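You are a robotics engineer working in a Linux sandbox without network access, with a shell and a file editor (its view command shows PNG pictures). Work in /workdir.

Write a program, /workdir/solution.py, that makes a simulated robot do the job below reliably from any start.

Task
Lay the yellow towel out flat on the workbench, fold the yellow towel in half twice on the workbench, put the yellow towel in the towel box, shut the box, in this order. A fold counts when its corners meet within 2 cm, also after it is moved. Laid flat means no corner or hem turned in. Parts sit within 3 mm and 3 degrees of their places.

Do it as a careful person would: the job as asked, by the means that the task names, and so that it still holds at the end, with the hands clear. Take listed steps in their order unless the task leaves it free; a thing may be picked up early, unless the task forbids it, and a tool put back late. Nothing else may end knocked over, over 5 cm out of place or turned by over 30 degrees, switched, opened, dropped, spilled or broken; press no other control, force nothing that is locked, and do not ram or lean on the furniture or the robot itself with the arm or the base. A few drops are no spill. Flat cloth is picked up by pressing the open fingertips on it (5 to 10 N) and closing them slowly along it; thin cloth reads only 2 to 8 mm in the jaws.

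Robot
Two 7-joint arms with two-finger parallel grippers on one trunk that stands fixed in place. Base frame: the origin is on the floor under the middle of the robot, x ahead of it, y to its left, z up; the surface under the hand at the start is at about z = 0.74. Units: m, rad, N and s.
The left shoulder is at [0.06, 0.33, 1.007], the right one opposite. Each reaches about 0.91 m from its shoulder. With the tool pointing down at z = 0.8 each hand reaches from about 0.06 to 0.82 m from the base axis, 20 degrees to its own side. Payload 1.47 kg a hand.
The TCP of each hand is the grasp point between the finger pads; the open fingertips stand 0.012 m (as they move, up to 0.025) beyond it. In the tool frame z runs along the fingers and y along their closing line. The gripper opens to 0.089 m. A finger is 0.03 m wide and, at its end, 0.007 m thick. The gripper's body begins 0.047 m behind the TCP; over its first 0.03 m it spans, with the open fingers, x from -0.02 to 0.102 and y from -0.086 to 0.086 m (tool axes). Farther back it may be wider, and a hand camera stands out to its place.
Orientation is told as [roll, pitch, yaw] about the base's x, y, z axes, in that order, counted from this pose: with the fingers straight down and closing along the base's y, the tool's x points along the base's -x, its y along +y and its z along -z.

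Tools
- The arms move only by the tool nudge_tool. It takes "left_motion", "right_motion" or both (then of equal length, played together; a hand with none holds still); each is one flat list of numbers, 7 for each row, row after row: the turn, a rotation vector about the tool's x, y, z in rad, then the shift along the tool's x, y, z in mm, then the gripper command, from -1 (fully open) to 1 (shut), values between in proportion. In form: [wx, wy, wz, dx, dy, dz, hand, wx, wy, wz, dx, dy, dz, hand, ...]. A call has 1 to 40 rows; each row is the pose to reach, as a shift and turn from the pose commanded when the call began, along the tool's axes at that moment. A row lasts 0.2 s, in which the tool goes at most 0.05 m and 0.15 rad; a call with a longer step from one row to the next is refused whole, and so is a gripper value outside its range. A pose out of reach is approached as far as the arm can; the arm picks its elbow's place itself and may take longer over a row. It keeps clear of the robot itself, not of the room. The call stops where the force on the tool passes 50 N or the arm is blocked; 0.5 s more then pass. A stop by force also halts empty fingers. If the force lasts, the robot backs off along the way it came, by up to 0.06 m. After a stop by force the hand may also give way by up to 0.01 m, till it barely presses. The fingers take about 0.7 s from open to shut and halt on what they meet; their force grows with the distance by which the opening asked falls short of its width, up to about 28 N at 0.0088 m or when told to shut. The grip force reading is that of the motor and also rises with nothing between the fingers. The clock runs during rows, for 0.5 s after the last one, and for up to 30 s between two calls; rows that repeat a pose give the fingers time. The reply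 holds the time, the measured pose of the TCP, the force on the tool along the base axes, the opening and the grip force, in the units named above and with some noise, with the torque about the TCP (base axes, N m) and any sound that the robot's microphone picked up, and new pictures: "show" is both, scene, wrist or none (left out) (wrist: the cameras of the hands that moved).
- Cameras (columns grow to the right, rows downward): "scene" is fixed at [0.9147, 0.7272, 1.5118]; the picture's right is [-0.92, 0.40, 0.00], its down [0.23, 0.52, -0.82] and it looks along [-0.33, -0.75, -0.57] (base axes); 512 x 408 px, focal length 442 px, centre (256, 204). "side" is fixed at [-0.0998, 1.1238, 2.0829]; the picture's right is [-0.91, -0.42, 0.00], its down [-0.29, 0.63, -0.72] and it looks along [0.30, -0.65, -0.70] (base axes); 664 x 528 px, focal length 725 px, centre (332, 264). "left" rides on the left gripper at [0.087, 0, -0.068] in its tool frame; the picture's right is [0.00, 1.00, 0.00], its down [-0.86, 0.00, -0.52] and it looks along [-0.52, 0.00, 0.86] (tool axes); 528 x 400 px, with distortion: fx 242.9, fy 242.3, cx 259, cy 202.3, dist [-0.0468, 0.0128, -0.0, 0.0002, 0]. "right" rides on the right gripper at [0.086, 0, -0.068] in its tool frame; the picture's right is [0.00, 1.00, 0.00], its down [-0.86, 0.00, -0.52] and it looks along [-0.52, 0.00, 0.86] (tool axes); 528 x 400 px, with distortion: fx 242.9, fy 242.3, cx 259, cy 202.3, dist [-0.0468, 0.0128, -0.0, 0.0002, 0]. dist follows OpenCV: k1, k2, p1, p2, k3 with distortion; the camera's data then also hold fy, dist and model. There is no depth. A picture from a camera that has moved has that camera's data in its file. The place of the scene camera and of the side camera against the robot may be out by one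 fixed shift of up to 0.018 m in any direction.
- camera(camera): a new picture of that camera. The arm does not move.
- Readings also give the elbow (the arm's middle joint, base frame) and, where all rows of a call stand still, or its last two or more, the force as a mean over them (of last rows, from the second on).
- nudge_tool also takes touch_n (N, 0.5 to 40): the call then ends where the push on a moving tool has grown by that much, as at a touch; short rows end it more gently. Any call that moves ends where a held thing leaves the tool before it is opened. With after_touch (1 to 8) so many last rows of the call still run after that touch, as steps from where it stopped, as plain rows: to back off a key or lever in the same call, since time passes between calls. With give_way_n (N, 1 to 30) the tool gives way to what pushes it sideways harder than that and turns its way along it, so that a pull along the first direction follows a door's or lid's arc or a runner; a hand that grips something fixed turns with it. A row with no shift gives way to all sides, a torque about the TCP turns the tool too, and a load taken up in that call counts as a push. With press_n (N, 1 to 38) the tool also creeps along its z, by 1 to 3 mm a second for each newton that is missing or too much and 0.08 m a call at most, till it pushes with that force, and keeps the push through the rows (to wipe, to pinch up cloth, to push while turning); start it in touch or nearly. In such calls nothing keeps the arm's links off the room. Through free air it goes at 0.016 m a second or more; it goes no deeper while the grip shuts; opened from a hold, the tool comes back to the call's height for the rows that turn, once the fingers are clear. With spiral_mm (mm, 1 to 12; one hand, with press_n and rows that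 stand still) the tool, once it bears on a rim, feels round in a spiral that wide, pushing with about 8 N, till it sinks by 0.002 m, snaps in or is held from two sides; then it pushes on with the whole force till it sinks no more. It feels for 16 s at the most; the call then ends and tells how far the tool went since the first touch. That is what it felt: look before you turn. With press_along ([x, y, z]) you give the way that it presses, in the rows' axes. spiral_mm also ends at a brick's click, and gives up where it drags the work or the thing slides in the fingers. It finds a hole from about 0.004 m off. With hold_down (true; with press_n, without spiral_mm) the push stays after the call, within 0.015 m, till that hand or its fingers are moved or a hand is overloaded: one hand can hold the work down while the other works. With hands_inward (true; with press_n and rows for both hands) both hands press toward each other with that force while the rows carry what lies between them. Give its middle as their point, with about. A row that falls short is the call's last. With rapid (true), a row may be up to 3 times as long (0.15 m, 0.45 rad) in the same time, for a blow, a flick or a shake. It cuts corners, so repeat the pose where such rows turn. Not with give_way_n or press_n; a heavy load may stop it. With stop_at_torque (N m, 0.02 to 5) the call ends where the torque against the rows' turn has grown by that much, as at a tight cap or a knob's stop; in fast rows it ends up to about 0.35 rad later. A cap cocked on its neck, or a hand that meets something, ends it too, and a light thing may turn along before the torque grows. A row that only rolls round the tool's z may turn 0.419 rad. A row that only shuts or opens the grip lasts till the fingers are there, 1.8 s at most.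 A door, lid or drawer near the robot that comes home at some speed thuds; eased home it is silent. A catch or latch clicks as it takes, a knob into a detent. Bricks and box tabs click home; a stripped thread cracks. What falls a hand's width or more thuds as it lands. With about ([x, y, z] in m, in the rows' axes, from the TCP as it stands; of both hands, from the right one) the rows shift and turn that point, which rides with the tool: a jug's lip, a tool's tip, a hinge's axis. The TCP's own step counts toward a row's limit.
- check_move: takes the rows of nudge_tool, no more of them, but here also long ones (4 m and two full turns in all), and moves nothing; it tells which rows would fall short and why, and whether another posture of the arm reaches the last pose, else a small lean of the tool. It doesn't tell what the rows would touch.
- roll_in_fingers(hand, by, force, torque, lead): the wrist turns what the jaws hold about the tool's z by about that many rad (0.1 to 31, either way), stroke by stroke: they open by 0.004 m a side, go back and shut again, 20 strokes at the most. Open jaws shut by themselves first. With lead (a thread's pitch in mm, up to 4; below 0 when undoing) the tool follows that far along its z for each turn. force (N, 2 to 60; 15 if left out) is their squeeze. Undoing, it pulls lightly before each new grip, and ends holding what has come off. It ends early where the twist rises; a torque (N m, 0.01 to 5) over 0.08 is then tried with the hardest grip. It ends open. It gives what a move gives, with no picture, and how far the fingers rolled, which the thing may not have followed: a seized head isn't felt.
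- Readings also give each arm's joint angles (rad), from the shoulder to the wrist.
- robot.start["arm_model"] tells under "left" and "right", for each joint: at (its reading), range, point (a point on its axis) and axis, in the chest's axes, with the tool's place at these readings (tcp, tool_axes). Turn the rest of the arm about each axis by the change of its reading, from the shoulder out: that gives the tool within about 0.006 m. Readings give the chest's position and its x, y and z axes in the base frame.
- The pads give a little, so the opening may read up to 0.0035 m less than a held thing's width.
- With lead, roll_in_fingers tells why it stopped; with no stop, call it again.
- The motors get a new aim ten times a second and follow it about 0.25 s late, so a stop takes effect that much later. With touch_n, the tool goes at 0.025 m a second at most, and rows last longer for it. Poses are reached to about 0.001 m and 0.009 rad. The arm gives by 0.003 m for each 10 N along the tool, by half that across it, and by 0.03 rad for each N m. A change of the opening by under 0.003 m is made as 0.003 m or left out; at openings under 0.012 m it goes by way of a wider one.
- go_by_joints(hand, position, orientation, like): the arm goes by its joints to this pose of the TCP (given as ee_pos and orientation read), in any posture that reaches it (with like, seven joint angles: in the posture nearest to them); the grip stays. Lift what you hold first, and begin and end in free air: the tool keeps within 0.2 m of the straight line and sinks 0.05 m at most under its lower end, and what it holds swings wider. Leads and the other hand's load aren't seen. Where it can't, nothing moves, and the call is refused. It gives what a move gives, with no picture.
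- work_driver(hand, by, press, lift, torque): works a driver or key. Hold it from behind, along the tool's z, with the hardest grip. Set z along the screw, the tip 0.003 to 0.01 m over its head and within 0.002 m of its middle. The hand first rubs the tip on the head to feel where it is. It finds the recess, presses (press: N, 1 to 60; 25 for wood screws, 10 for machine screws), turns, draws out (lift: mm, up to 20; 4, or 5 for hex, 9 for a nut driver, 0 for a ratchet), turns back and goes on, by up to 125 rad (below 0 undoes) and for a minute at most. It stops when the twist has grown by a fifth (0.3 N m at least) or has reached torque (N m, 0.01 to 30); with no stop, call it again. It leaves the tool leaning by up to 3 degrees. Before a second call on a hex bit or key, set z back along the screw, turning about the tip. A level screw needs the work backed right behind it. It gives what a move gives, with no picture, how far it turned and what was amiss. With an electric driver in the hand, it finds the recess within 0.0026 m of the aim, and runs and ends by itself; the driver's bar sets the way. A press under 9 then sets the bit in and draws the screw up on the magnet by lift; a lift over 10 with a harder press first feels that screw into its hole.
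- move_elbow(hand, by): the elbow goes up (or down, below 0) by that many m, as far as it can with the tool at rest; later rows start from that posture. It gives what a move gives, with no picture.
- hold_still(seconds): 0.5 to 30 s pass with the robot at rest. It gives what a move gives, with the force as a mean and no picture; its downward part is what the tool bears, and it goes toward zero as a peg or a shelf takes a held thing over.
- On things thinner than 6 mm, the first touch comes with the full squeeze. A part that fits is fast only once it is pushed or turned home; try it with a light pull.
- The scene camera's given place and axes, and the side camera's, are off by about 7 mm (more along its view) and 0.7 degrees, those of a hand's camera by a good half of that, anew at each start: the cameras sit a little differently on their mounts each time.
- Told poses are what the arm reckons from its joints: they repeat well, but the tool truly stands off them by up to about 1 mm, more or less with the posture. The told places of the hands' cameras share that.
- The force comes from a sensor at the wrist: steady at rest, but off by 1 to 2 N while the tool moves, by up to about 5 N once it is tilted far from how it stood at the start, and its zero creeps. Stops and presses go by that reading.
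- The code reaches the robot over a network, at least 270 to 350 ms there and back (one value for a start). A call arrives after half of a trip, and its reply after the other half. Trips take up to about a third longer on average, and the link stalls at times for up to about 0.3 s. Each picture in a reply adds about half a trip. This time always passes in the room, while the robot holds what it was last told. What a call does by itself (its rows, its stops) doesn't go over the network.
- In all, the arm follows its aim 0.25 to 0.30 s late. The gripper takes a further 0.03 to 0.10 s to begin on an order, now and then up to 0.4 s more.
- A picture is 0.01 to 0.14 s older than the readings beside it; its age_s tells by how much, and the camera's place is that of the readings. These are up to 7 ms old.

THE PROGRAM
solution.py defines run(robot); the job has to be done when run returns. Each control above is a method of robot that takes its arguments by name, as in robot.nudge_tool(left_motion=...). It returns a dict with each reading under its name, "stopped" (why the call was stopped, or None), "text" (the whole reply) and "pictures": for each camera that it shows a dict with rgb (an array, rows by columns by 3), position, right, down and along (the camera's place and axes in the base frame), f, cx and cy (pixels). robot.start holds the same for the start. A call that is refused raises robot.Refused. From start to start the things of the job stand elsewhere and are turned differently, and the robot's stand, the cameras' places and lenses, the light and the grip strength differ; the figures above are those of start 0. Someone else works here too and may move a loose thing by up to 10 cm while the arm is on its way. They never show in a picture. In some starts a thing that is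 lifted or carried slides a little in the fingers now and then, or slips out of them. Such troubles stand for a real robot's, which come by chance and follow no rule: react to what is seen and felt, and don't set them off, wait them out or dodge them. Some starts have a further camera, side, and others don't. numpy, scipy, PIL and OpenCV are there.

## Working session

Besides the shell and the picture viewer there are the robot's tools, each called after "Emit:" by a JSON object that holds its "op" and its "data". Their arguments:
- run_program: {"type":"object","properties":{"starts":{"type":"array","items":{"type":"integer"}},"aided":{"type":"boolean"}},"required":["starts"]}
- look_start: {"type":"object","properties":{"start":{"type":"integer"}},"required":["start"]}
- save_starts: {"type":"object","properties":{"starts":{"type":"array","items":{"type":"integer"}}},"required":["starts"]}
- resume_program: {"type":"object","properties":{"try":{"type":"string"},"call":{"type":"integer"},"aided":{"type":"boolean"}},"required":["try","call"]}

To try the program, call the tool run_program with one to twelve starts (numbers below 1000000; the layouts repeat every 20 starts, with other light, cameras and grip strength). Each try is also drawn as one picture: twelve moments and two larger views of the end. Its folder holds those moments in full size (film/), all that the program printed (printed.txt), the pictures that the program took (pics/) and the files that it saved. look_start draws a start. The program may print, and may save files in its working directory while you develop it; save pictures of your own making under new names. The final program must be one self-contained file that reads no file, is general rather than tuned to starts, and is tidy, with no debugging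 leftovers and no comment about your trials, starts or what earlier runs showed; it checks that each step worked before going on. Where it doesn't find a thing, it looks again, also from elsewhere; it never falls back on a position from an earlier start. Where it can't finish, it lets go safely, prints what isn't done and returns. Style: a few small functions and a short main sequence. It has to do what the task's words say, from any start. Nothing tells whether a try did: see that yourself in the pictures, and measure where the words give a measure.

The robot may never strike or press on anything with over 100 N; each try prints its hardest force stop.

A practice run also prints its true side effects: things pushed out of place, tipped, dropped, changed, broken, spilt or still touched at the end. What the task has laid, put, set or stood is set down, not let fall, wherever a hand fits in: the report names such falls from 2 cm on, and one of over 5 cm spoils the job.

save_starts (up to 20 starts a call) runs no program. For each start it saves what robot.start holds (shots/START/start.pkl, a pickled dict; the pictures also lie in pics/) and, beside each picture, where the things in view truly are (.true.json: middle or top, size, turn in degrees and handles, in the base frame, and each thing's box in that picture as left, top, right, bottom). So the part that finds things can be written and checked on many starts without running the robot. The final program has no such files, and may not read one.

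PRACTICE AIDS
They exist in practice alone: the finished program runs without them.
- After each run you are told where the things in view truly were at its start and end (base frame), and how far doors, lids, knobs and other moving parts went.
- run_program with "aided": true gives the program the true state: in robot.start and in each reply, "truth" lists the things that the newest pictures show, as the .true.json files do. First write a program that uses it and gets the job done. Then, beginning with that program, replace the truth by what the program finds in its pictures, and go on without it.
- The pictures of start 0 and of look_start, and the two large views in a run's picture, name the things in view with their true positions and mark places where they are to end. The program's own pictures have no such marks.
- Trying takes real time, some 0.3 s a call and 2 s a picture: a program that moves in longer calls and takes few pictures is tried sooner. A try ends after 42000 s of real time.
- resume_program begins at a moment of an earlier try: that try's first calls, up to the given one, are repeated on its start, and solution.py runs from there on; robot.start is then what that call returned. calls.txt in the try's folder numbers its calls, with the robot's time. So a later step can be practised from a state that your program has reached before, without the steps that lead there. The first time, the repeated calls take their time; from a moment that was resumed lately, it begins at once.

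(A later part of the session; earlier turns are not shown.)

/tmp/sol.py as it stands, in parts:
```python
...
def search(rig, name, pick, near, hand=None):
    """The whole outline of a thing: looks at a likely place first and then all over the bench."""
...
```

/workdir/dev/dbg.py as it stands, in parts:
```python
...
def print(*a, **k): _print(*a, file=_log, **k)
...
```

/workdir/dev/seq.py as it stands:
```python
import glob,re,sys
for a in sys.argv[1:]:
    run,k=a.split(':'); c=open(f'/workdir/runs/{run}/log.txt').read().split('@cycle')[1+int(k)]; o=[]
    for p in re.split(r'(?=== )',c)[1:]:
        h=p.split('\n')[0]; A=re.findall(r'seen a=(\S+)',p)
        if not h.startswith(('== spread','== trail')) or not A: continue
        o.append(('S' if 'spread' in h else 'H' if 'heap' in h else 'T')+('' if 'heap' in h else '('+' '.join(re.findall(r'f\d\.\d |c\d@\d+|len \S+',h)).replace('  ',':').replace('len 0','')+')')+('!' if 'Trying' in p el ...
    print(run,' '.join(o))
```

View /workdir/runs/079_start109/film.png

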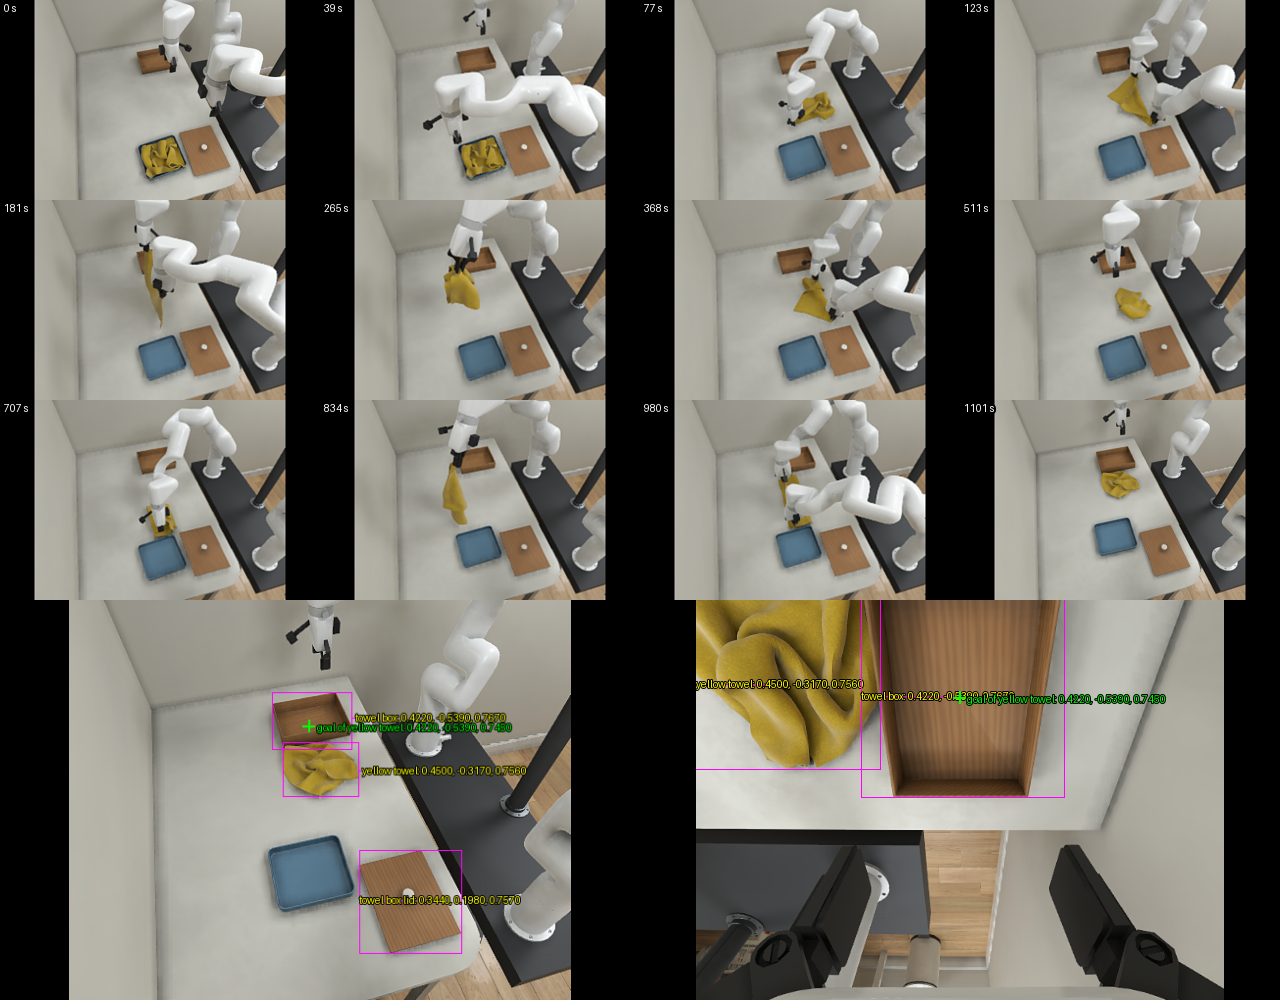

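```bash
cd /workdir; sed -n '196,200p;232,249p;340,353p' runs/079_start109/log.txt | cut -c1-210; for s in 89:0 102:1 92:2 99:2 110:2 95:3; do python3 dev/seq.py 079_start$s | sed 's/079_start//; s/f[0-9.]*://g'; done
```

```text
    seen a=0.979 size=[0.4097 0.2828] mid=[ 0.4403 -0.1566] clear=1.00 (0.579,0.049)f1.2c0@1 (0.297,0.035)f0.9c1@9 (0.302,-0.358)f0.7c2@4 (0.580,-0.351)f0.5c3@1
    true [[0.579,0.048,0.743],[0.305,0.031,0.758],[0.304,-0.354,0.751],[0.579,-0.351,0.745]] top 0.758 open 1.0 [275, 275, 385, 399, 487, 470]
@flat shear [-17,-3] z [15,8,2,0] yaw 0.1 open 1.0 top 12
== fold_lengthwise
    quad [[0.298,0.037],[0.3,-0.357],[0.581,-0.346],[0.582,0.051]]
[towel] t=740.7 wall=1586 elb=-0.45
    seen a=0.252 size=[0.2151 0.1408] mid=[ 0.5136 -0.0377] clear=1.00 (0.582,0.064)f1.1c2@1 (0.463,0.071)f3.2c1@110 (0.443,0.035)f6.4c1@129 (0.445,-0.133)f1.3c0@223 (0.577,-0.146)f1.1c3@192
    true [[0.576,0.047,0.743],[0.571,0.052,0.745],[0.581,0.064,0.75],[0.579,0.046,0.767]] top 0.786 open 0.28 REL [[-5,5,2],[5,17,7],[3,-1,24]] MAX 18
@fold2  A2 [-5,5,2] B2 [5,17,7] B1 [3,-1,24] MAX 18 zA1 0 top 40 t=741
@  size [215,141] fill 0.922
== stow
    quad [[0.45,0.068],[0.442,-0.135],[0.581,-0.147],[0.582,0.068]]
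@  jaws [31]
[carried] t=752.7 wall=1627 elb=-0.45 | r [0.546,-0.081,0.979] w=0.0048 j=[0.6,0.2,-0.1,1.7,0.0,1.2,0.5]
[carried] t=756.6 wall=1639 elb=-0.45 | r [0.26,-0.437,0.991] w=0.0044 j=[0.0,-1.0,-0.4,2.7,-0.3,1.4,1.4]
[carried] t=761.1 wall=1656 elb=-0.45 | r [0.448,-0.569,0.8] w=0.0044 j=[0.2,0.3,-0.7,2.3,0.3,0.7,0.8]
[RECOVER] t=761.1 wall=1656 elb=-0.45 | l [0.383,0.619,1.019] w=0.0884 j=[0.0,-0.2,-0.7,2.0,-0.1,1.2,-0.6] | r [0.448,-0.569,0.8] w=0.0044 j=[0.2,0.3,-0.7,2.3,0.3,0.7,0.8]
Trying again: a layer of the packet slipped from the fingers
@cycle [58,69]
    site 0.3 -0.43904302 0.07020476 -0.15979523539543153
[towel] t=772.3 wall=1688 elb=-0.45
    seen a=0.259 size=[0.1934 0.1914] mid=[ 0.4183 -0.2917] clear=1.00 (0.485,-0.188)f0.7c2@27 (0.355,-0.209)f6.5c3@6 (0.316,-0.243)f1.1c3@57 (0.329,-0.377)f3.5c1@135 (0.493,-0.382)f2.9c0@108 (0.518,-0.345)f6.3
    true [[0.44,-0.288,0.743],[0.426,-0.283,0.742],[0.46,-0.198,0.743],[0.361,-0.208,0.756]] top 0.787 open 0.27 [15, 100, 92, 113, 92, 100]
[towel] t=1058.5 wall=2287 elb=-0.54
    seen a=0.240 size=[0.1993 0.1472] mid=[ 0.5249 -0.0895] clear=1.00 (0.593,0.007)f1.2c2@1 (0.451,0.006)f0.7c1@138 (0.452,-0.181)f1.1c0@233 (0.592,-0.188)f0.8c0@192
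    true [[0.593,0.004,0.743],[0.589,0.007,0.747],[0.592,0.007,0.753],[0.593,0.004,0.767]] top 0.778 open 0.26 REL [[-4,3,4],[-1,3,10],[0,0,24]] MAX 5
@fold2  A2 [-4,3,4] B2 [-1,3,10] B1 [0,0,24] MAX 5 zA1 0 top 32 t=1058
@  size [199,147] fill 0.906
== stow
    quad [[0.455,0.006],[0.454,-0.188],[0.593,-0.187],[0.6,0.01]]
@  jaws [39]
[carried] t=1070.3 wall=2331 elb=-0.54 | r [0.558,-0.142,0.976] w=0.0348 j=[1.4,0.5,-1.2,1.7,0.4,1.3,0.1]
[carried] t=1074.6 wall=2353 elb=-0.54 | r [0.266,-0.442,0.989] w=0.0272 j=[2.0,1.0,-2.7,2.6,0.4,1.5,0.6]
[carried] t=1079.2 wall=2372 elb=-0.54 | r [0.452,-0.572,0.8] w=0.0048 j=[1.7,-0.4,-2.2,2.2,-0.5,0.7,1.4]
[RECOVER] t=1079.2 wall=2372 elb=-0.54 | l [0.38,0.621,1.019] w=0.0884 j=[-0.3,-0.2,-0.4,2.1,-0.1,1.2,-0.7] | r [0.452,-0.572,0.8] w=0.0048 j=[1.7,-0.4,-2.2,2.2,-0.5,0.7,1.4]
Trying again: a layer of the packet slipped from the fingers
   swing right [ 0.4527 -0.5717  0.95   -4.7068 -0.     -0.      0.    ]
89 H.36 T(c1@19).37 S(c3@21 c0@2 .337).62 S(c2@85 c1@1 .402).44 S(c2@2 c1@3 .363)!.35 S(c2@1 c0@0 .322).48 H.30 T(c0@20).50 S(c2@1 c0@3 .464).56 S(c2@4 c1@0 .378).45 S(c2@1 c1@3 .385)!.31 S(c2@0 c0@1 .324).45 H.33 T(c1@19).43 S(c2@102 c1@34 .393)!.79 S(c2@112 c1@4 .390).77 S(c3@1 c0@0 .398)!.77 S(c3@0 c0@0 .387)!.76 H.38 T(c2@17)!.45
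102 H.22 T(c0@92).44 S(c0@3 c3@121 .418).40 S(c1@94 c3@124 .378).30 S(c0@90 c3@125 .369).30 H.44 S(c1@115 c3@102 .358).55 S(c1@117 c2@0 .406).61 S(c0@140 c3@1 .404).49 S(c1@139 c3@11 .386).55 S(c1@131 c2@2 .373).55 H.35 S(c1@8 c2@97 .385).40 S(c1@66 c2@117 .384).36 S(c1@3 c2@1 .353)!.30 S(c1@25 c2@2 .341).60 S(c0@1 c2@1 .368).55 S(c1@4 c2@21 .397).40 S(c1@46 c2@3 .390).40 H!.34
92 H.29 T(c3@118).42 S(c0@3 c3@130 .404)!.41 S(c0@3 c3@128 .404)!.41 S(c0@2 c3@127 .404)!.40 H.32 T(c2@21).40 S(c0@22 c2@98 .418).40 S(c0@3 c2@84 .417).38 S(c0@2 c2@109 .405).41
99 H.20 T(c3@93)!.20 T(c1@121).43 S(c1@136 c3@148 .397).49 S(c1@131 c3@2 .422).37 S(c1@1 c3@4 .405).59 S(c0@2 c3@14 .380).75 S(c0@4 c2@91 .390).37 S(c0@22 c2@100 .396).37 S(c0@5 c2@102 .388)!.35 H.23 T(c2@19)!.25
110 H.20 T(c3@98).40 S(c3@121 c0@59 .353).32 S(c2@128 c0@47 .356).35 S(c2@2 c0@75 .358).43 H!.44 H!.44 H!.44 H.34 S(c2@2 c0@89 .349).69
95 H.21 T(c3@101)!.21 T(c3@92).43 S(c2@1 c0@2 .351).51 S(c3@3 c0@8 .389).46 S(c3@6 c0@5 .389)!.35 T(c2@57).46 H.27 T(c2@18)!.28 T(c0@174)!.29 T(c2@18)!.29 H.25 T(c0@54).40 T(c2@23).46 S(c1@2 c2@1 .348).86 S(c0@61 c3@1 .340).93 S(c0@17 c3@5 .340).97
```

```bash
cd /workdir; cat > dev/reg4.py <<'E'
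import glob,re,sys,numpy as np
np.set_printoptions(precision=2,suppress=True,linewidth=200)
R=[]
for run in sys.argv[1:]:
  for f in sorted(glob.glob(f'/workdir/runs/{run}_*/log.txt')):
    for c in open(f).read().split('@cycle')[1:]:
        p=eval(c.split('\n')[0])
        il,ir,d2,short={'063':lambda:(p[1],p[2],50,-6),'065':lambda:(p[1],p[2],50,0),'069':lambda:(1,12,p[3],0),'078':lambda:(3,12,p[0],p[2]),'079':lambda:(3,12,p[0],0)}.get(run,lambda:(p[2],p[3],p[0],0))()
        m=re.search(r'@fold1 +A2 (\S+) B2-B1 (\S+)',c)
        if not m: continue
        fl=re.findall(r'@flat shear (\S+) z (\S+)',c)[-1]; sh,z=eval(fl[0]),eval(fl[1])
        a,b=c.split('== fold_lengthwise'); C=np.array(eval(re.findall(r'true (\[\[\S+)',a)[-1]))*1000; C=C[[np.argmax(C[:,:2]@w) for w in ((-1,1),(-1,-1),(1,-1),(1,1))]]
        Q=np.array(eval(re.findall(r'quad (\S+)',b)[0]))*1000; e=C[:,:2]-Q
        tips=np.array([eval(x) for x in re.findall(r'(\([-0-9.,]+\))f',re.findall(r'seen .*',a)[-1])])*1000; T=np.array([tips[np.linalg.norm(tips-q,axis=1).argmin()] for q in Q])-Q
        m2=re.search(r'@fold2 +A2 (\S+) B2 (\S+) B1 (\S+)',c); j=re.findall(r'@  jaws (\[.*\])',c)
        R.append(dict(run=run,il=il,ir=ir,d2=d2,short=short,shl=sh[0],shr=sh[1],zl=z[0],zr=z[1],el=e[0,1]-e[3,1],er=e[1,1]-e[2,1],tl=T[0,1]-T[3,1],tr=T[1,1]-T[2,1],lx=eval(m[1])[0],ly=eval(m[1])[1],rx=eval(m[2])[0],ry=eval(m[2])[1],jl=eval(j[0])[0],jr=eval(j[0])[1],
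          **(dict(j2=eval(j[1])[0],a2=eval(m2[1])[1],b2=eval(m2[2])[1],b1=eval(m2[3])[1],a2x=eval(m2[1])[0],b2x=eval(m2[2])[0],b1x=eval(m2[3])[0]) if m2 else {})))
def fit(y,xs,cond=lambda r:True):
    D=[r for r in R if cond(r)]; X=np.array([[eval(x,{},r) for x in xs] for r in D],float); Y=np.array([eval(y,{},r) for r in D],float)
    A=np.column_stack([X-X.mean(0),np.ones(len(X))]); b=np.linalg.lstsq(A,Y,rcond=None)[0]; s=(Y-A@b).std(); se=s*np.sqrt(np.diag(np.linalg.pinv(A.T@A)))
    print(f'{y}: n={len(Y)} mean {Y.mean():.1f} sd {Y.std():.1f} -> {s:.1f} |',*[f'{x}[{m:.1f}] {v:+.2f}±{e:.2f}' for x,m,v,e in zip(xs,X.mean(0),b,se)])
ok=lambda r: abs(r['rx'])<16 and abs(r['lx'])<16
fit('ly',['il','ir','shl','zl','el'],ok); fit('ly',['il','ir','shl-el','tl'],ok)
fit('ry',['il','ir','shr','zr','er'],ok); fit('ry',['il','ir','shr-er','tr'],ok)
fit('lx',['zl'],ok); fit('rx',['zr','shr'],ok)
ok2=lambda r: 'b2' in r and 54<r['d2']<60
fit('b2-b1',['ry','d2','j2','short'],ok2); fit('(b2+b1)/2',['ry','ly','d2','j2','short'],ok2)
fit('b2x',['rx','shr','ly'],ok2); fit('b1x',['rx','shr','ly'],ok2)
E
python3 dev/reg4.py 063 065 069 078 079; grep -h "@cycle" runs/06[35]_*/log.txt | sort | uniq -c
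```

```text
ly: n=129 mean -2.1 sd 4.8 -> 3.1 | il[1.9] -1.02±0.27 ir[12.0] +0.00±0.00 shl[-5.7] -0.19±0.04 zl[6.2] +0.08±0.06 el[-2.6] +0.73±0.07
ly: n=129 mean -2.1 sd 4.8 -> 3.2 | il[1.9] -0.95±0.28 ir[12.0] +0.00±nan shl-el[-3.2] -0.22±0.04 tl[-1.8] +0.43±0.09
ry: n=129 mean 11.6 sd 4.1 -> 3.2 | il[1.9] +0.05±0.29 ir[12.0] -0.00±nan shr[4.5] +0.02±0.04 zr[6.1] -0.12±0.08 er[1.4] +0.70±0.08
ry: n=129 mean 11.6 sd 4.1 -> 3.7 | il[1.9] +0.22±0.33 ir[12.0] -0.00±0.00 shr-er[3.1] -0.08±0.05 tr[0.2] +0.33±0.11
lx: n=129 mean -0.9 sd 3.3 -> 3.3 | zl[6.2] +0.00±0.06
rx: n=129 mean 2.9 sd 4.4 -> 4.3 | zr[6.1] +0.07±0.09 shr[4.5] -0.16±0.05
b2-b1: n=47 mean 10.7 sd 5.1 -> 4.9 | ry[11.6] -0.01±0.18 d2[56.9] -0.80±0.59 j2[9.4] -0.26±0.52 short[1.9] +0.22±0.23
(b2+b1)/2: n=47 mean -1.0 sd 8.3 -> 5.8 | ry[11.6] -0.20±0.21 ly[-2.6] +0.55±0.15 d2[56.9] -1.26±0.70 j2[9.4] +0.54±0.62 short[1.9] -1.46±0.27
b2x: n=47 mean -1.4 sd 4.5 -> 4.4 | rx[2.6] +0.20±0.19 shr[5.2] -0.15±0.10 ly[-2.6] -0.04±0.13
b1x: n=47 mean -0.4 sd 5.4 -> 4.0 | rx[2.6] -0.56±0.18 shr[5.2] +0.16±0.09 ly[-2.6] -0.34±0.12
     17 @cycle [38,1,12,22]
     45 @cycle [38,1,12,35]/workdir/dev/reg4.py:20: RuntimeWarning: invalid value encountered in sqrt
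  A=np.column_stack([X-X.mean(0),np.ones(len(X))]); b=np.linalg.lstsq(A,Y,rcond=None)[0]; s=(Y-A@b).std(); se=s*np.sqrt(np.diag(np.linalg.pinv(A.T@A)))
```

```bash
cd /workdir && wc -l src/*.py && cat src/a_rig.py src/c_find.py
```

```text
  239 src/a_rig.py
  234 src/b_see.py
  142 src/c_find.py
  167 src/d_flat.py
  193 src/e_fold.py
  115 src/f_lid.py
   50 src/g_main.py
 1140 total
"""Spreads a crumpled towel, folds it twice, lays it in its box and puts the lid on."""
from collections import namedtuple
from contextlib import suppress
from itertools import combinations, product

import cv2
import numpy as np
from scipy.ndimage import gaussian_filter1d, minimum_filter1d
from scipy.optimize import least_squares
from scipy.spatial.transform import Rotation

# ---------------------------------------------------------------- the robot

HANDS = ("left", "right")
SIDE = {"left": 1.0, "right": -1.0}
SHOULDER = {h: np.array([0.06, 0.33 * SIDE[h], 1.007]) for h in HANDS}
FINGERS_DOWN = np.diag([-1.0, 1.0, -1.0])
UP = np.array([0.0, 0.0, 1.0])
WIDE = 0.089          # full opening of the jaws
FINGER = 0.007        # thickness of a fingertip
BENCH = 0.74
EASY_POSTURE = [0.0, 0.0, 0.0, 1.8, 0.0, 1.4, 0.0]
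CLEAR = 0.88          # an empty hand passes over everything at this height


class Trouble(Exception):
    """A step did not go as planned."""


class OutOfReach(Trouble):
    """An arm could not follow its way."""


def vec(*values):
    return np.array(values, float)


def unit(v):
    return v / np.linalg.norm(v)


def heading(v):
    return np.arctan2(v[1], v[0])


def along(angle):
    return vec(np.cos(angle), np.sin(angle))


def wrapped(angle, period=2 * np.pi):
    return (angle + period / 2) % period - period / 2


def tip_length(gap):
    """How far the fingertips stand beyond the TCP at this opening."""
    return 0.012 + 0.055 * (np.sqrt(1 - ((gap / 2 - 0.009) / 0.055) ** 2) - 0.764)


def pose(xy, z, yaw, gap, lean=(0.0, 0.0)):
    """A hand pose; lean is the level direction the fingers point in, times the angle."""
    return vec(xy[0], xy[1], z, yaw, lean[0], lean[1], gap)


def changed(old, xy=None, z=None, yaw=None, gap=None, lean=None, rise=0.0):
    return pose(old[:2] if xy is None else xy, (old[2] if z is None else z) + rise,
                old[3] if yaw is None else yaw, old[6] if gap is None else gap,
                old[4:6] if lean is None else lean)


def axes_of(p):
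    turn = Rotation.from_rotvec([p[5], -p[4], 0]) * Rotation.from_rotvec([0, 0, p[3]])
    return turn.as_matrix() @ FINGERS_DOWN


def overreach(hand, p):
    """By how much the wrist would be too far from the shoulder."""
    z = axes_of(p)[:, 2]
    d = SHOULDER[hand] - p[:3] + 0.247 * z
    return np.hypot(d @ z, np.linalg.norm(d - (d @ z) * z) - 0.076) - 0.632


def within_reach(hand, p):
    """The pose, leaning away from the shoulder as far as its reach needs."""
    p, out = p.copy(), unit(p[:2] - SHOULDER[hand][:2])
    for _ in range(120):
        if overreach(hand, p) <= 0:
            break
        p[4:6] += 0.01 * out
    return p


def closing_yaw(direction):
    """A yaw with which the jaws close along a direction."""
    return heading(direction) - np.pi / 2


def half_turns(hand, *stations):
    """The half turns to add to the yaws of (xy, yaw) stations to keep the wrist in mid-range."""
    turns = [yaw - heading(xy[:2] - SHOULDER[hand][:2]) for xy, yaw in stations]
    return np.pi * np.round(SIDE[hand] - (max(turns) + min(turns)) / (2 * np.pi))


class Rig:
    """Moves the hands through way points given in the base frame."""

    def __init__(self, robot):
        self.robot, self.reply = robot, robot.start
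        self.aim, self.sent, self.mount = {}, {}, {h: np.zeros(6) for h in HANDS}
        self.aside = {"left": 0.62, "right": -0.43}
        for hand in HANDS:
            self.take_reading(hand, 0.0 if self.reply[hand + "_gripper_force"] > 2 else self.gap(hand))

    def call(self, control, **arguments):
        try:
            self.reply = getattr(self.robot, control)(**arguments)
        except self.robot.Refused as refusal:
            raise Trouble(str(refusal))

    def gap(self, hand):
        return self.reply[hand + "_grip_width"]

    def force(self, hand):
        return np.array(self.reply[hand + "_ft_force"])

    def measured(self, hand):
        turn = Rotation.from_euler("xyz", self.reply[hand + "_orientation"])
        return np.array(self.reply[hand + "_ee_pos"]), turn.as_matrix() @ FINGERS_DOWN

    def take_reading(self, hand, gap):
        position, axes = self.sent[hand] = self.measured(hand)
        level = axes[:2, 2]
        lean = level * np.arctan2(np.linalg.norm(level), -axes[2, 2]) / max(np.linalg.norm(level), 1e-9)
        x = Rotation.from_rotvec([-lean[1], lean[0], 0]).apply(axes[:, 0])
        near = self.aim[hand][3] if hand in self.aim else 2.2 * SIDE[hand]
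        self.aim[hand] = pose(position, position[2], near + wrapped(heading(-x) - near), gap, lean)

    def rows(self, hand, poses):
        origin, axes = self.sent[hand]
        flat = []
        for p in poses:
            flat += [*Rotation.from_matrix(axes.T @ axes_of(p)).as_rotvec(),
                     *(1000 * axes.T @ (p[:3] - origin)), np.clip(1 - 2 * p[6] / WIDE, -1, 1)]
        return [float(v) for v in flat]

    def play(self, paths, **options):
        """Runs one row for each pose; tells whether a touch that was asked for ended it."""
        for start in range(0, len(next(iter(paths.values()))), 40):
            part = {h: path[start:start + 40] for h, path in paths.items()}
            real = {h: [within_reach(h, p) for p in path] for h, path in part.items()}
            self.call("nudge_tool", **{h + "_motion": self.rows(h, real[h]) for h in part}, **options)
            stopped, short = self.reply["stopped"], "out of reach" in self.reply["text"]
            for hand in part:
                end, reached = real[hand][-1], self.measured(hand)[0]
                in_the_air = end[2] > BENCH + 0.04
                self.aim[hand], self.sent[hand] = part[hand][-1], (reached if in_the_air else end[:3], axes_of(end))
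                if stopped or short or "press_n" in options or np.linalg.norm(reached - end[:3]) > (0.0055 if in_the_air else 0.014):
                    self.take_reading(hand, end[6])
            if stopped and "as was asked" in stopped:
                return True
            if stopped and "left the tool" in stopped and all(path[0][6] > 0.03 for path in part.values()):
                return self.move({h: path[-1:] for h, path in paths.items()}, 0.08, **options)
            if stopped or short:
                raise Trouble(stopped) if stopped else OutOfReach("a pose is out of reach")
        return False

    def move(self, ways, speed=0.22, rest=0, **options):
        """Takes each hand through its list of poses; the hands pass their way points together."""
        paths = {h: [self.aim[h]] for h in ways}
        for k in range(max(map(len, ways.values()))):
            legs = {h: (paths[h][-1], way[min(k, len(way) - 1)]) for h, way in ways.items()}
            steps = max(self.steps(h, a, b, speed) for h, (a, b) in legs.items())
            if any(np.abs(b - a).max() > 1e-5 for a, b in legs.values()):
                for hand, (a, b) in legs.items():
                    paths[hand] += list(np.linspace(a, b, steps + 1)[1:])
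        return self.play({h: path[1:] + path[-1:] * rest for h, path in paths.items()}, **options)

    @staticmethod
    def steps(hand, a, b, speed):
        steps = max(1, int(np.ceil(np.linalg.norm((b - a)[:3]) / (0.2 * speed))), int(np.ceil(abs(b[3] - a[3]) / 0.13)))
        while True:
            turns = Rotation.from_matrix([axes_of(within_reach(hand, p)) for p in np.linspace(a, b, steps + 1)])
            if (turns[:-1].inv() * turns[1:]).magnitude().max() < 0.135:
                return steps
            steps += 1 + steps // 8

    def parked(self, hand):
        return pose((0.38, self.aside[hand]), 1.02, SIDE[hand] * np.pi, WIDE)

    def travel(self, goals):
        """Takes empty hands over the things on the bench to their goals; a hand without one parks."""
        goals = {h: goals.get(h, self.parked(h)) for h in HANDS}
        goals = {h: p for h, p in goals.items() if np.abs(p - self.aim[h]).max() > 1e-4}
        if not goals:
            return
        high = lambda p, z=CLEAR: changed(p, z=max(p[2], z))
        slowly_down = lambda p: [changed(p, z=z) for z in np.arange(CLEAR - 0.05, p[2], -0.014)] + [p]
        ways = lambda: {h: [high(self.aim[h]), high(p), *slowly_down(p)] for h, p in goals.items()}
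        try:
            for hand in filter(self.is_twisted, goals):
                self.move({hand: [high(self.aim[hand], CLEAR + 0.07)]}, rest=1)
                self.swing(hand, self.aim[hand])
            self.move(ways())
        except OutOfReach:
            for hand in sorted(goals, key=lambda h: -SIDE[h] * (goals[h][1] - self.aim[h][1])):
                if not self.swing(hand, high(goals[hand], CLEAR + 0.07)):
                    self.swing(hand, self.parked(hand))
            self.move(ways())

    def is_twisted(self, hand):
        """Whether the upper arm has drifted toward the end of a joint."""
        return np.abs(self.reply[hand + "_joint angles"][:3]).max() > 1.5

    def swing(self, hand, goal):
        """Goes to a pose by the joints, in a posture far from their ends; tells whether there was a way."""
        real = within_reach(hand, goal)
        angles = Rotation.from_matrix(axes_of(real) @ FINGERS_DOWN).as_euler("xyz")
        try:
            self.call("go_by_joints", hand=hand, position=real[:3].tolist(), orientation=angles.tolist(), like=EASY_POSTURE)
        except Trouble:
            return False
        self.aim[hand] = goal
        self.take_reading(hand, goal[6])
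        return True

    def set_gap(self, hands, gap):
        self.play({h: [changed(self.aim[h], gap=gap)] for h in hands})

    def touch_down(self, hand, lowest, force=4):
        """Lowers the hand gently; tells whether it met something."""
        return self.move({hand: [changed(self.aim[hand], z=lowest)]}, speed=0.025, touch_n=force)

    def press(self, hands, force):
        self.play({h: [self.aim[h]] * 5 for h in hands}, press_n=force)

    def holds(self, hand):
        return self.aim[hand][6] == 0 and self.gap(hand) > 0.0015

    def look(self, hand):
        return View(self.robot.camera(camera=hand)["pictures"][hand], self.mount[hand])


# ---------------------------------------------------------------- finding things

VANTAGES = [(0.50, -0.48), (0.50, -0.15), (0.50, 0.20), (0.62, 0.42), (0.66, -0.42), (0.66, -0.08)]


def nearer_hand(xy):
    return "left" if xy[1] > 0.0 else "right"


def look_at(rig, hand, xy, height=1.05, yaw=None):
    """A view from above in which the open fingers do not hide the place."""
    yaw = SIDE[hand] * np.pi if yaw is None else yaw
    rig.travel({hand: pose(xy - 0.05 * along(yaw), height, yaw, WIDE)})
    return rig.look(hand)


def search(rig, name, pick, near, hand=None):
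    """The whole outline of a thing: looks at a likely place first and then all over the bench."""
    for place in [near, *sorted(VANTAGES, key=lambda v: np.linalg.norm(v - near))]:
        for height in (1.05, 1.08, 1.14):
            patch = pick(look_at(rig, hand or nearer_hand(place), vec(*place), height))
            if patch is None:
                break
            if patch.whole or height > 1.1:
                return patch
            place = np.clip(patch.middle + (0, 0.03), (0.33, -0.62), (0.70, 0.45))
        hand = None
    raise Trouble(f"the {name} is nowhere to be seen")


def grip_yaw(hand, place):
    """The yaw with which the jaws close along the long side of the lid or the box."""
    middle = 0.75 * np.pi * SIDE[hand]
    return middle + wrapped(place[2] - np.pi / 2 - middle, np.pi)


def find_lid(rig, hand, place):
    """The lid's place (x, y, yaw), seen from right above it."""
    for _ in range(4):
        lid = lid_in(look_at(rig, hand, place[:2], LID_TOP + 0.26, grip_yaw(hand, place))) or search(rig, "lid", lid_in, place[:2])
        moved, place = np.linalg.norm(lid.middle - place[:2]), vec(*lid.middle, lid.yaw)
        if moved < 0.03:
            return place
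    raise Trouble("the lid is not clearly seen")


def find_box(rig, place):
    """The box's place (x, y, yaw), seen from right above it."""
    for _ in range(4):
        patch = box_in(look_at(rig, "right", place[:2], RIM + 0.26, grip_yaw("right", place))) or search(rig, "box", box_in, place[:2])
        seen, share = fit_block(patch, vec(*patch.middle, patch.yaw), (BENCH, RIM))
        moved, place = np.linalg.norm(seen[:2] - place[:2]), vec(*seen[:2], wrapped(seen[2], np.pi))
        if share > 0.85 and moved < 0.03 and patch.clear.mean() > 0.8:
            return place
    raise Trouble("the box is not clearly seen")


def find_towel(rig, near, hand=None, layers=1):
    def largest(view):
        return next((p for p in view.patches("towel", BENCH + layers * LAYER) if p.area > 0.004), None)

    return search(rig, "towel", largest, near, hand)


def calibrate(rig):
    """Finds the box, and from three sides of it how the right hand's camera truly sits."""
    box = vec(*VANTAGES[0], 0)
    for _ in range(3):
        box = find_box(rig, box)
        stands = ((-0.5, (0.03, 0.02), 1.08), (-1.0, (0.02, -0.06), 1.0), (-1.5, (-0.04, 0.02), 1.08))
        patches = [box_in(look_at(rig, "right", box[:2] + shift, z, turn * np.pi)) for turn, shift, z in stands]
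        if all(patches):
            mount, box, share = fit_mount(patches, box)
            if share > 0.85:
                rig.mount["right"] = mount
                return box
    raise Trouble("the views of the box do not agree")


def overlap(a, b):
    return min(len(a), len(b)) > 2 and cv2.intersectConvexConvex(a, b)[0] > 0


class Site:
    """Where the things stand, and the free strip of the bench between them."""

    def __init__(self, rig):
        self.box, self.lid = calibrate(rig), vec(0.42, 0.20, np.pi / 2)
        self.tray, self.near = np.zeros((0, 2), np.float32), 0.30
        rig.aside["right"] = min(self.box[1], rig.aside["right"])
        self.find_edge(look_at(rig, "right", self.box[:2] + (0, 0.3)))
        self.survey(rig)
        self.towel = self.tray.mean(0) if len(self.tray) else self.origin + (0.17, 0)

    def survey(self, rig):
        self.lid = find_lid(rig, "left", self.lid)
        self.tray = self.tray_in(look_at(rig, "left", self.lid[:2] + (0.22, 0)))

    @staticmethod
    def tray_in(view):
        parts = [p.outline for p in view.patches("tray", BENCH + 0.02)]
        return cv2.convexHull(np.vstack(parts).astype(np.float32))[:, 0] if parts else np.zeros((0, 2), np.float32)

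    @property
    def right(self):
        return footprint(self.box)[:, 1].max()

    @property
    def left(self):
        tray = self.tray[self.tray[:, 0] < self.near + 0.33]
        return min(footprint(self.lid)[:, 1].min(), tray[:, 1].min(initial=1))

    @property
    def middle(self):
        """The y of the middle of the spread towel, with more room beside the tall box."""
        return self.right + TOWEL[0] / 2 + np.clip(self.left - self.right - TOWEL[0] - 0.03, 0.05, 0.085)

    @property
    def origin(self):
        """The middle of the spread towel's near hem."""
        return vec(self.near, self.middle)

    def find_edge(self, view):
        """Sets how near to the robot the towel may lie on the bench."""
        xs = np.arange(0.44, 0.25, -0.005)
        ys = np.linspace(self.right + 0.08, self.right + 0.3, 9)
        bench = [np.mean(view.shows("pale", np.column_stack([np.full(9, x), ys]), BENCH)) > 0.5 for x in xs]
        self.near = max(0.30, xs[np.argmin(bench + [False]) - 1] + 0.03)

    def is_free(self, view):
        """Whether a view shows nothing but the towel on the strip."""
        grid = self.origin + 0.01 * np.mgrid[0:28, -21:23].reshape(2, -1).T
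        return sum(view.shows(colour, grid, BENCH + LAYER).sum() for colour in ("wood", "tray")) < 25

    def room_for(self, xy, closing, gap):
        """Whether fingers that stand there miss the box, the tray and the lid's edge."""
        fingers = lambda beyond: footprint(vec(*xy, heading(closing)), (gap + 2 * beyond, 0.036))
        lid = footprint(self.lid)
        on_edge = overlap(fingers(FINGER), lid) and beyond_hull(xy[None], lid)[0] > 0
        return not (on_edge or overlap(fingers(0.025), footprint(self.box)) or overlap(fingers(0.012), self.tray))
```

```bash
cd /workdir && cat src/e_fold.py src/g_main.py
```

```text
# ---------------------------------------------------------------- folding

PRESSED = 0.0025      # thickness of a layer under a finger that pins it
SINK = 0.005          # a finger aimed this far into the cloth pins it with about 10 N
DEPTH = {1: 0.038, 2: 0.058, 4: 0.069}    # how far from the edge so many layers are pinned to be scooped up
FROM_HEM = 0.035      # how far beside their corners stacked layers are taken
INSET = {"left": 0.003, "right": 0.012}   # inner layers stick out after the second fold, so they are laid inward


def finger_at(xy, height, yaw, gap, side, tilt=0.0):
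    """The pose that puts the tip of the finger on one side at a height over the bench, leaning to that side."""
    p = pose((0, 0), 0, yaw, gap, side * tilt)
    p[:3] = vec(*xy, BENCH + height) - vec(*(side * np.cos(tilt)), np.sin(tilt)) * gap / 2 - axes_of(p)[:, 2] * tip_length(gap)
    return p


def yaw_near(yaw, closing):
    return yaw + wrapped(closing_yaw(closing) - yaw, np.pi)


def scooping(edge, inward, yaw, layers):
    """The poses in which the inner finger pins the layers while the outer one gathers them from the bench."""
    depth, height = DEPTH[layers], layers * PRESSED
    return [finger_at(edge + depth * inward, height - SINK, yaw_near(yaw, inward), gap, inward, np.arcsin((height - 0.0018) / (gap + FINGER)))
            for gap in np.linspace(depth + 0.008, 0.011 + 0.0037 * layers, 8)]


def scoop(rig, ways):
    """Takes hold of an edge; returns the poses of the hands, set upright."""
    rig.travel({h: changed(way[0], rise=0.024) for h, way in ways.items()})
    rig.move({h: way[:1] for h, way in ways.items()}, speed=0.03, rest=1)
    rig.play({h: way[1:] + [changed(way[-1], gap=0)] for h, way in ways.items()})
    if not all(map(rig.holds, ways)):
        raise Trouble("the fingers found no cloth")
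    return {h: changed(rig.aim[h], lean=(0, 0)) for h in ways}


def stroking(edge, outward, yaw, length, height):
    """The poses in which shut fingers stroke a turned-up edge outward and pat it down."""
    course = ((-1, length + 0.005), (-1, 0.022), (-0.6, 0.018), (-0.25, 0.008), (-0.2, 0), (-0.2, 0.03))
    return [finger_at(edge + (share * length - 0.011) * outward, height + rise, yaw, 0.004, -outward) for share, rise in course]


def lay_down(rig, edges, way, depth, height, loose=0.0):
    """Holds the cloth down with the trailing finger, lets its gathered edge unroll to each hand's place and smooths it."""
    yaws, wide = {h: rig.aim[h][3] for h in edges}, min(depth + 0.01, 0.066)

    def at(hand, back, rise, gap):
        return finger_at(edges[hand] - (depth + back) * way, height + loose + rise, yaws[hand], gap, -way)

    carry(rig, {h: [at(h, 0.002, 0, 0)] for h in edges}, 0.04)
    rig.play({h: [at(h, 0.006, -0.15 * height, gap) for gap in np.linspace(rig.gap(h) + 0.004, wide, 6)] for h in edges})
    rig.move({h: [at(h, 0.008, depth + 0.003, wide)] for h in edges}, speed=0.08)
    rig.move({h: stroking(edges[h] - 0.005 * way, way, yaws[h], depth + 0.005, height) for h in edges}, speed=0.07)


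def turn_over(rig, jobs, way, layers):
    """Scoops up an edge and takes it in a low arc onto the opposite one; a hand's job is (point, its place, yaw)."""
    depth, height, apex = DEPTH[layers], 2 * layers * LAYER, 0.04 + 0.015 * layers
    starts = scoop(rig, {h: scooping(point, way, yaw, layers) for h, (point, _, yaw) in jobs.items()})
    stops = {h: finger_at(jobs[h][1] - (depth + 0.002) * way, height + 0.012, starts[h][3], 0, -way) for h in jobs}
    arc = ((0.06, 0.03), (0.3, apex), (0.75, 0.8 * apex), (0.97, 0.015), (1, 0))
    carry(rig, {h: [changed(starts[h] + share * (stops[h] - starts[h]), rise=rise) for share, rise in arc] for h in jobs}, 0.15)
    lay_down(rig, {h: jobs[h][1] for h in jobs}, way, depth, height)


def check_folded(rig, near, size, layers):
    """The folded towel, if it has the size it should have."""
    patch = find_towel(rig, near, "right", layers)
    if (patch.size > size + 0.03).any() or (patch.size < size - 0.02).any() or patch.area < 0.8 * patch.size.prod():
        raise Trouble("the layers of the fold do not meet")
    return patch


def smooth_corners(rig, patch):
    """Strokes down the two corners by which the towel was laid."""
    quad = rectangle_of(patch)
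    ways = {}
    for hand, corner, beside, beyond in (("left", *quad[[0, 1, 3]]), ("right", *quad[[1, 0, 2]])):
        outward = unit(unit(corner - beside) + unit(corner - beyond))
        ways[hand] = stroking(corner - 0.006 * outward, outward, yaw_near(SIDE[hand] * 0.75 * np.pi, outward), 0.045, LAYER)
    rig.travel({h: way[0] for h, way in ways.items()})
    rig.move(ways, speed=0.07)
    patch = find_towel(rig, patch.middle, "right")
    if not is_flat(patch):
        raise Trouble("the towel no longer lies flat")
    return patch


def fold_lengthwise(rig, patch):
    """Both hands turn the near hem over onto the far one; returns the folded strip."""
    near_left, near_right, far_right, far_left = rectangle_of(patch)
    across = unit(near_left + far_left - near_right - far_right)
    ahead = vec(across[1], -across[0])
    jobs = {h: (near - 0.021 * SIDE[h] * across, far - (0.021 * SIDE[h] + INSET[h] * SIDE[h]) * across, SIDE[h] * np.pi / 2)
            for h, near, far in (("left", near_left, far_left), ("right", near_right, far_right))}
    turn_over(rig, jobs, ahead, 1)
    strip = check_folded(rig, patch.middle + ahead * TOWEL[1] / 4, TOWEL * (1, 0.5), 2)
    quad = rectangle_of(strip)
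    if np.linalg.norm(quad[[0, 1]] - quad[[3, 2]], axis=1).max() > TOWEL[1] / 2 + 0.008:
        raise Trouble("the hems of the first fold do not meet")
    return strip


def fold_across(rig, patch):
    """The right hand turns the right end of the strip over onto its left end; returns where the packet lies."""
    right, left = rectangle_of(patch)[2:]
    across = unit(left - right)
    beside = FROM_HEM * vec(-across[1], across[0])
    turn_over(rig, {"right": (right + beside, left + beside, -np.pi)}, across, 2)
    return patch.middle + across * TOWEL[0] / 4


def thickness_at(rig, xy, outward, floor):
    """Feels how high the cloth lies under the inner edge of the shut fingers."""
    def at(height):
        return finger_at(xy + FINGER * outward, floor + height, yaw_near(-1.25 * np.pi, outward), 0.003, -outward, -0.35)

    rig.travel({"right": at(0.055)})
    rig.touch_down("right", at(0.002)[2], 3)
    rig.press(["right"], 6)
    thickness = rig.measured("right")[0][2] - at(0)[2]
    rig.move({"right": [at(0.065)]}, 0.1)
    return thickness


def check_corners(rig, patch, opening, floor, least=0.014):
    """Feels that no layer is missing near the corner of a packet whose open end has this heading; returns its thickness."""
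    frame = np.array([along(opening), along(opening - np.pi / 2)])
    rough = max(patch.outline, key=lambda xy: xy @ frame.sum(0))
    yaw = yaw_near(-1.25 * np.pi, frame[0])
    rig.travel({"right": pose(rough + 0.09 * along(yaw), 0.94, yaw, WIDE)})
    seen = rig.look("right").patches("towel", BENCH + floor + 2 * LAYER)
    points = (np.vstack([ring_of(p.outline) for p in seen or [patch]]) - rough) @ frame.T
    corner = points[(abs(points) < 0.04).all(1)].max(0, initial=-0.04)
    inside, *spots = rough + (corner - [(0.04, 0.045), (0.018, 0.03), (0.03, 0.015)]) @ frame
    full = max(thickness_at(rig, inside, frame[0], floor), least)
    if not all(full - PRESSED < thickness_at(rig, xy, outward, floor) < 0.025 for xy, outward in zip(spots, frame)):
        raise Trouble("the corners of the folds do not meet")
    return full


# ---------------------------------------------------------------- into the box

FLOOR = 0.005         # height of the box's floor over the bench
FAR_END = 0.100       # how far beyond the box's middle the open end of the packet is laid


def packet_scooping(patch):
    """The poses that scoop up the open end of the packet, and the direction in which that end points."""
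    right, left = rectangle_of(patch)[2:]
    across = unit(left - right)
    out, aside = ((ring_of(patch.outline) - left) @ np.array([across, (-across[1], across[0])]).T).T
    edge = left + FROM_HEM * vec(-across[1], across[0]) + out[abs(aside - FROM_HEM) < 0.018].max(initial=-0.01) * across
    return scooping(edge, -across, -np.pi, 4), across


def draw_near(rig, patch):
    """Presses on the packet and slides it toward the right arm, if that cannot scoop it up where it lies."""
    if max(overreach("right", p) for p in packet_scooping(patch)[0]) <= 0:
        return patch
    start, shift = patch.middle - (0, 0.015), vec(0, -0.1)
    rig.travel({"right": pose(start, BENCH + 0.045 + tip_length(0.07), -np.pi, 0.07)})
    rig.touch_down("right", BENCH + 0.008 + tip_length(0.07), 3)
    rig.move({"right": [changed(rig.aim["right"], xy=start + shift)]}, speed=0.06, rest=1)
    return check_folded(rig, patch.middle + shift, TOWEL / 2, 4)


def stow(rig, box, patch):
    """Carries the packet by its open end and draws it over the rim into the box, corners first, so that all else trails."""
    way, across = packet_scooping(patch)
    held = scoop(rig, {"right": way})["right"]
    carry(rig, {"right": [changed(held, xy=held[:2] - shift * across, z=z) for shift, z in ((0.02, 0.82), (0.1, 0.92), (0.1, 0.98))]}, 0.15)
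    ahead, right = along(box[2]), along(box[2] - np.pi / 2)
    pin = box[:2] + (FAR_END - DEPTH[4]) * ahead + (0.068 - FROM_HEM) * right
    course = [finger_at(pin - back * (ahead + 0.7 * right), FLOOR + height, box[2] - 1.5 * np.pi, 0, -ahead)
              for back, height in ((0.187, 0.22), (0.177, 0.17), (0.137, 0.11), (0.087, 0.075), (0.024, 0.045), (0, 0.031))]
    carry(rig, {"right": course[:1]}, 0.18, rest=2)
    carry(rig, {"right": course[1:]}, 0.1)
    if rig.gap("right") < 0.0115:
        raise Trouble("a layer of the packet slipped from the fingers")
    lay_down(rig, {"right": pin + (DEPTH[4] + 0.002) * ahead}, ahead, DEPTH[4], FLOOR + 4 * LAYER, loose=0.008)


def stowed_packet(rig, site):
    """The packet, if it lies within the box's walls."""
    box = site.box = find_box(rig, site.box)
    view = look_at(rig, "right", box[:2], 1.0, grip_yaw("right", box))
    for patch in view.patches("towel", BENCH + 0.025)[:1]:
        if beyond_hull(view.on_plane(patch.slopes, RIM), footprint(box)).max() < -0.002 and abs(patch.size - TOWEL / 2).max() < 0.04:
            return patch


# ---------------------------------------------------------------- the job

def pack_towel(rig, site):
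    make_room(rig, site)
    flat = smooth_corners(rig, lay_flat(rig, site))
    middle = fold_across(rig, fold_lengthwise(rig, flat))
    packet = draw_near(rig, check_folded(rig, middle, TOWEL / 2, 4))
    thickness = check_corners(rig, packet, heading(packet_scooping(packet)[1]), 0)
    site.box = find_box(rig, site.box)
    stow(rig, site.box, check_folded(rig, packet.middle, TOWEL / 2, 4))
    packet = stowed_packet(rig, site)
    if not packet:
        raise Trouble("the towel does not lie neatly in the box")
    check_corners(rig, packet, site.box[2], FLOOR, thickness)


def do_job(rig):
    """Packs the towel and shuts the box; after a step that failed it tidies up and begins again where needed."""
    site, lid_tries, trouble = None, 0, None
    for _ in range(20):
        try:
            site = site or Site(rig)
            if trouble:
                recover(rig, site, trouble)
            if lid_tries:
                free_box(rig, site)
            if lid_tries % 7 == 0 or not stowed_packet(rig, site):
                lid_tries = 0
                pack_towel(rig, site)
            lid_tries += 1
            return shut_box(rig, site)
        except Trouble as new:
            trouble = new
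    if site:
        with suppress(Trouble):
            recover(rig, site, trouble)
    raise Trouble("the box is not shut" if lid_tries else "the towel does not lie folded in the box")


def run(robot):
    rig = Rig(robot)
    try:
        do_job(rig)
        print("The towel lies folded in the shut box.")
    except Trouble as trouble:
        print("Not done:", trouble)
    with suppress(Trouble):
        rig.travel({})
```

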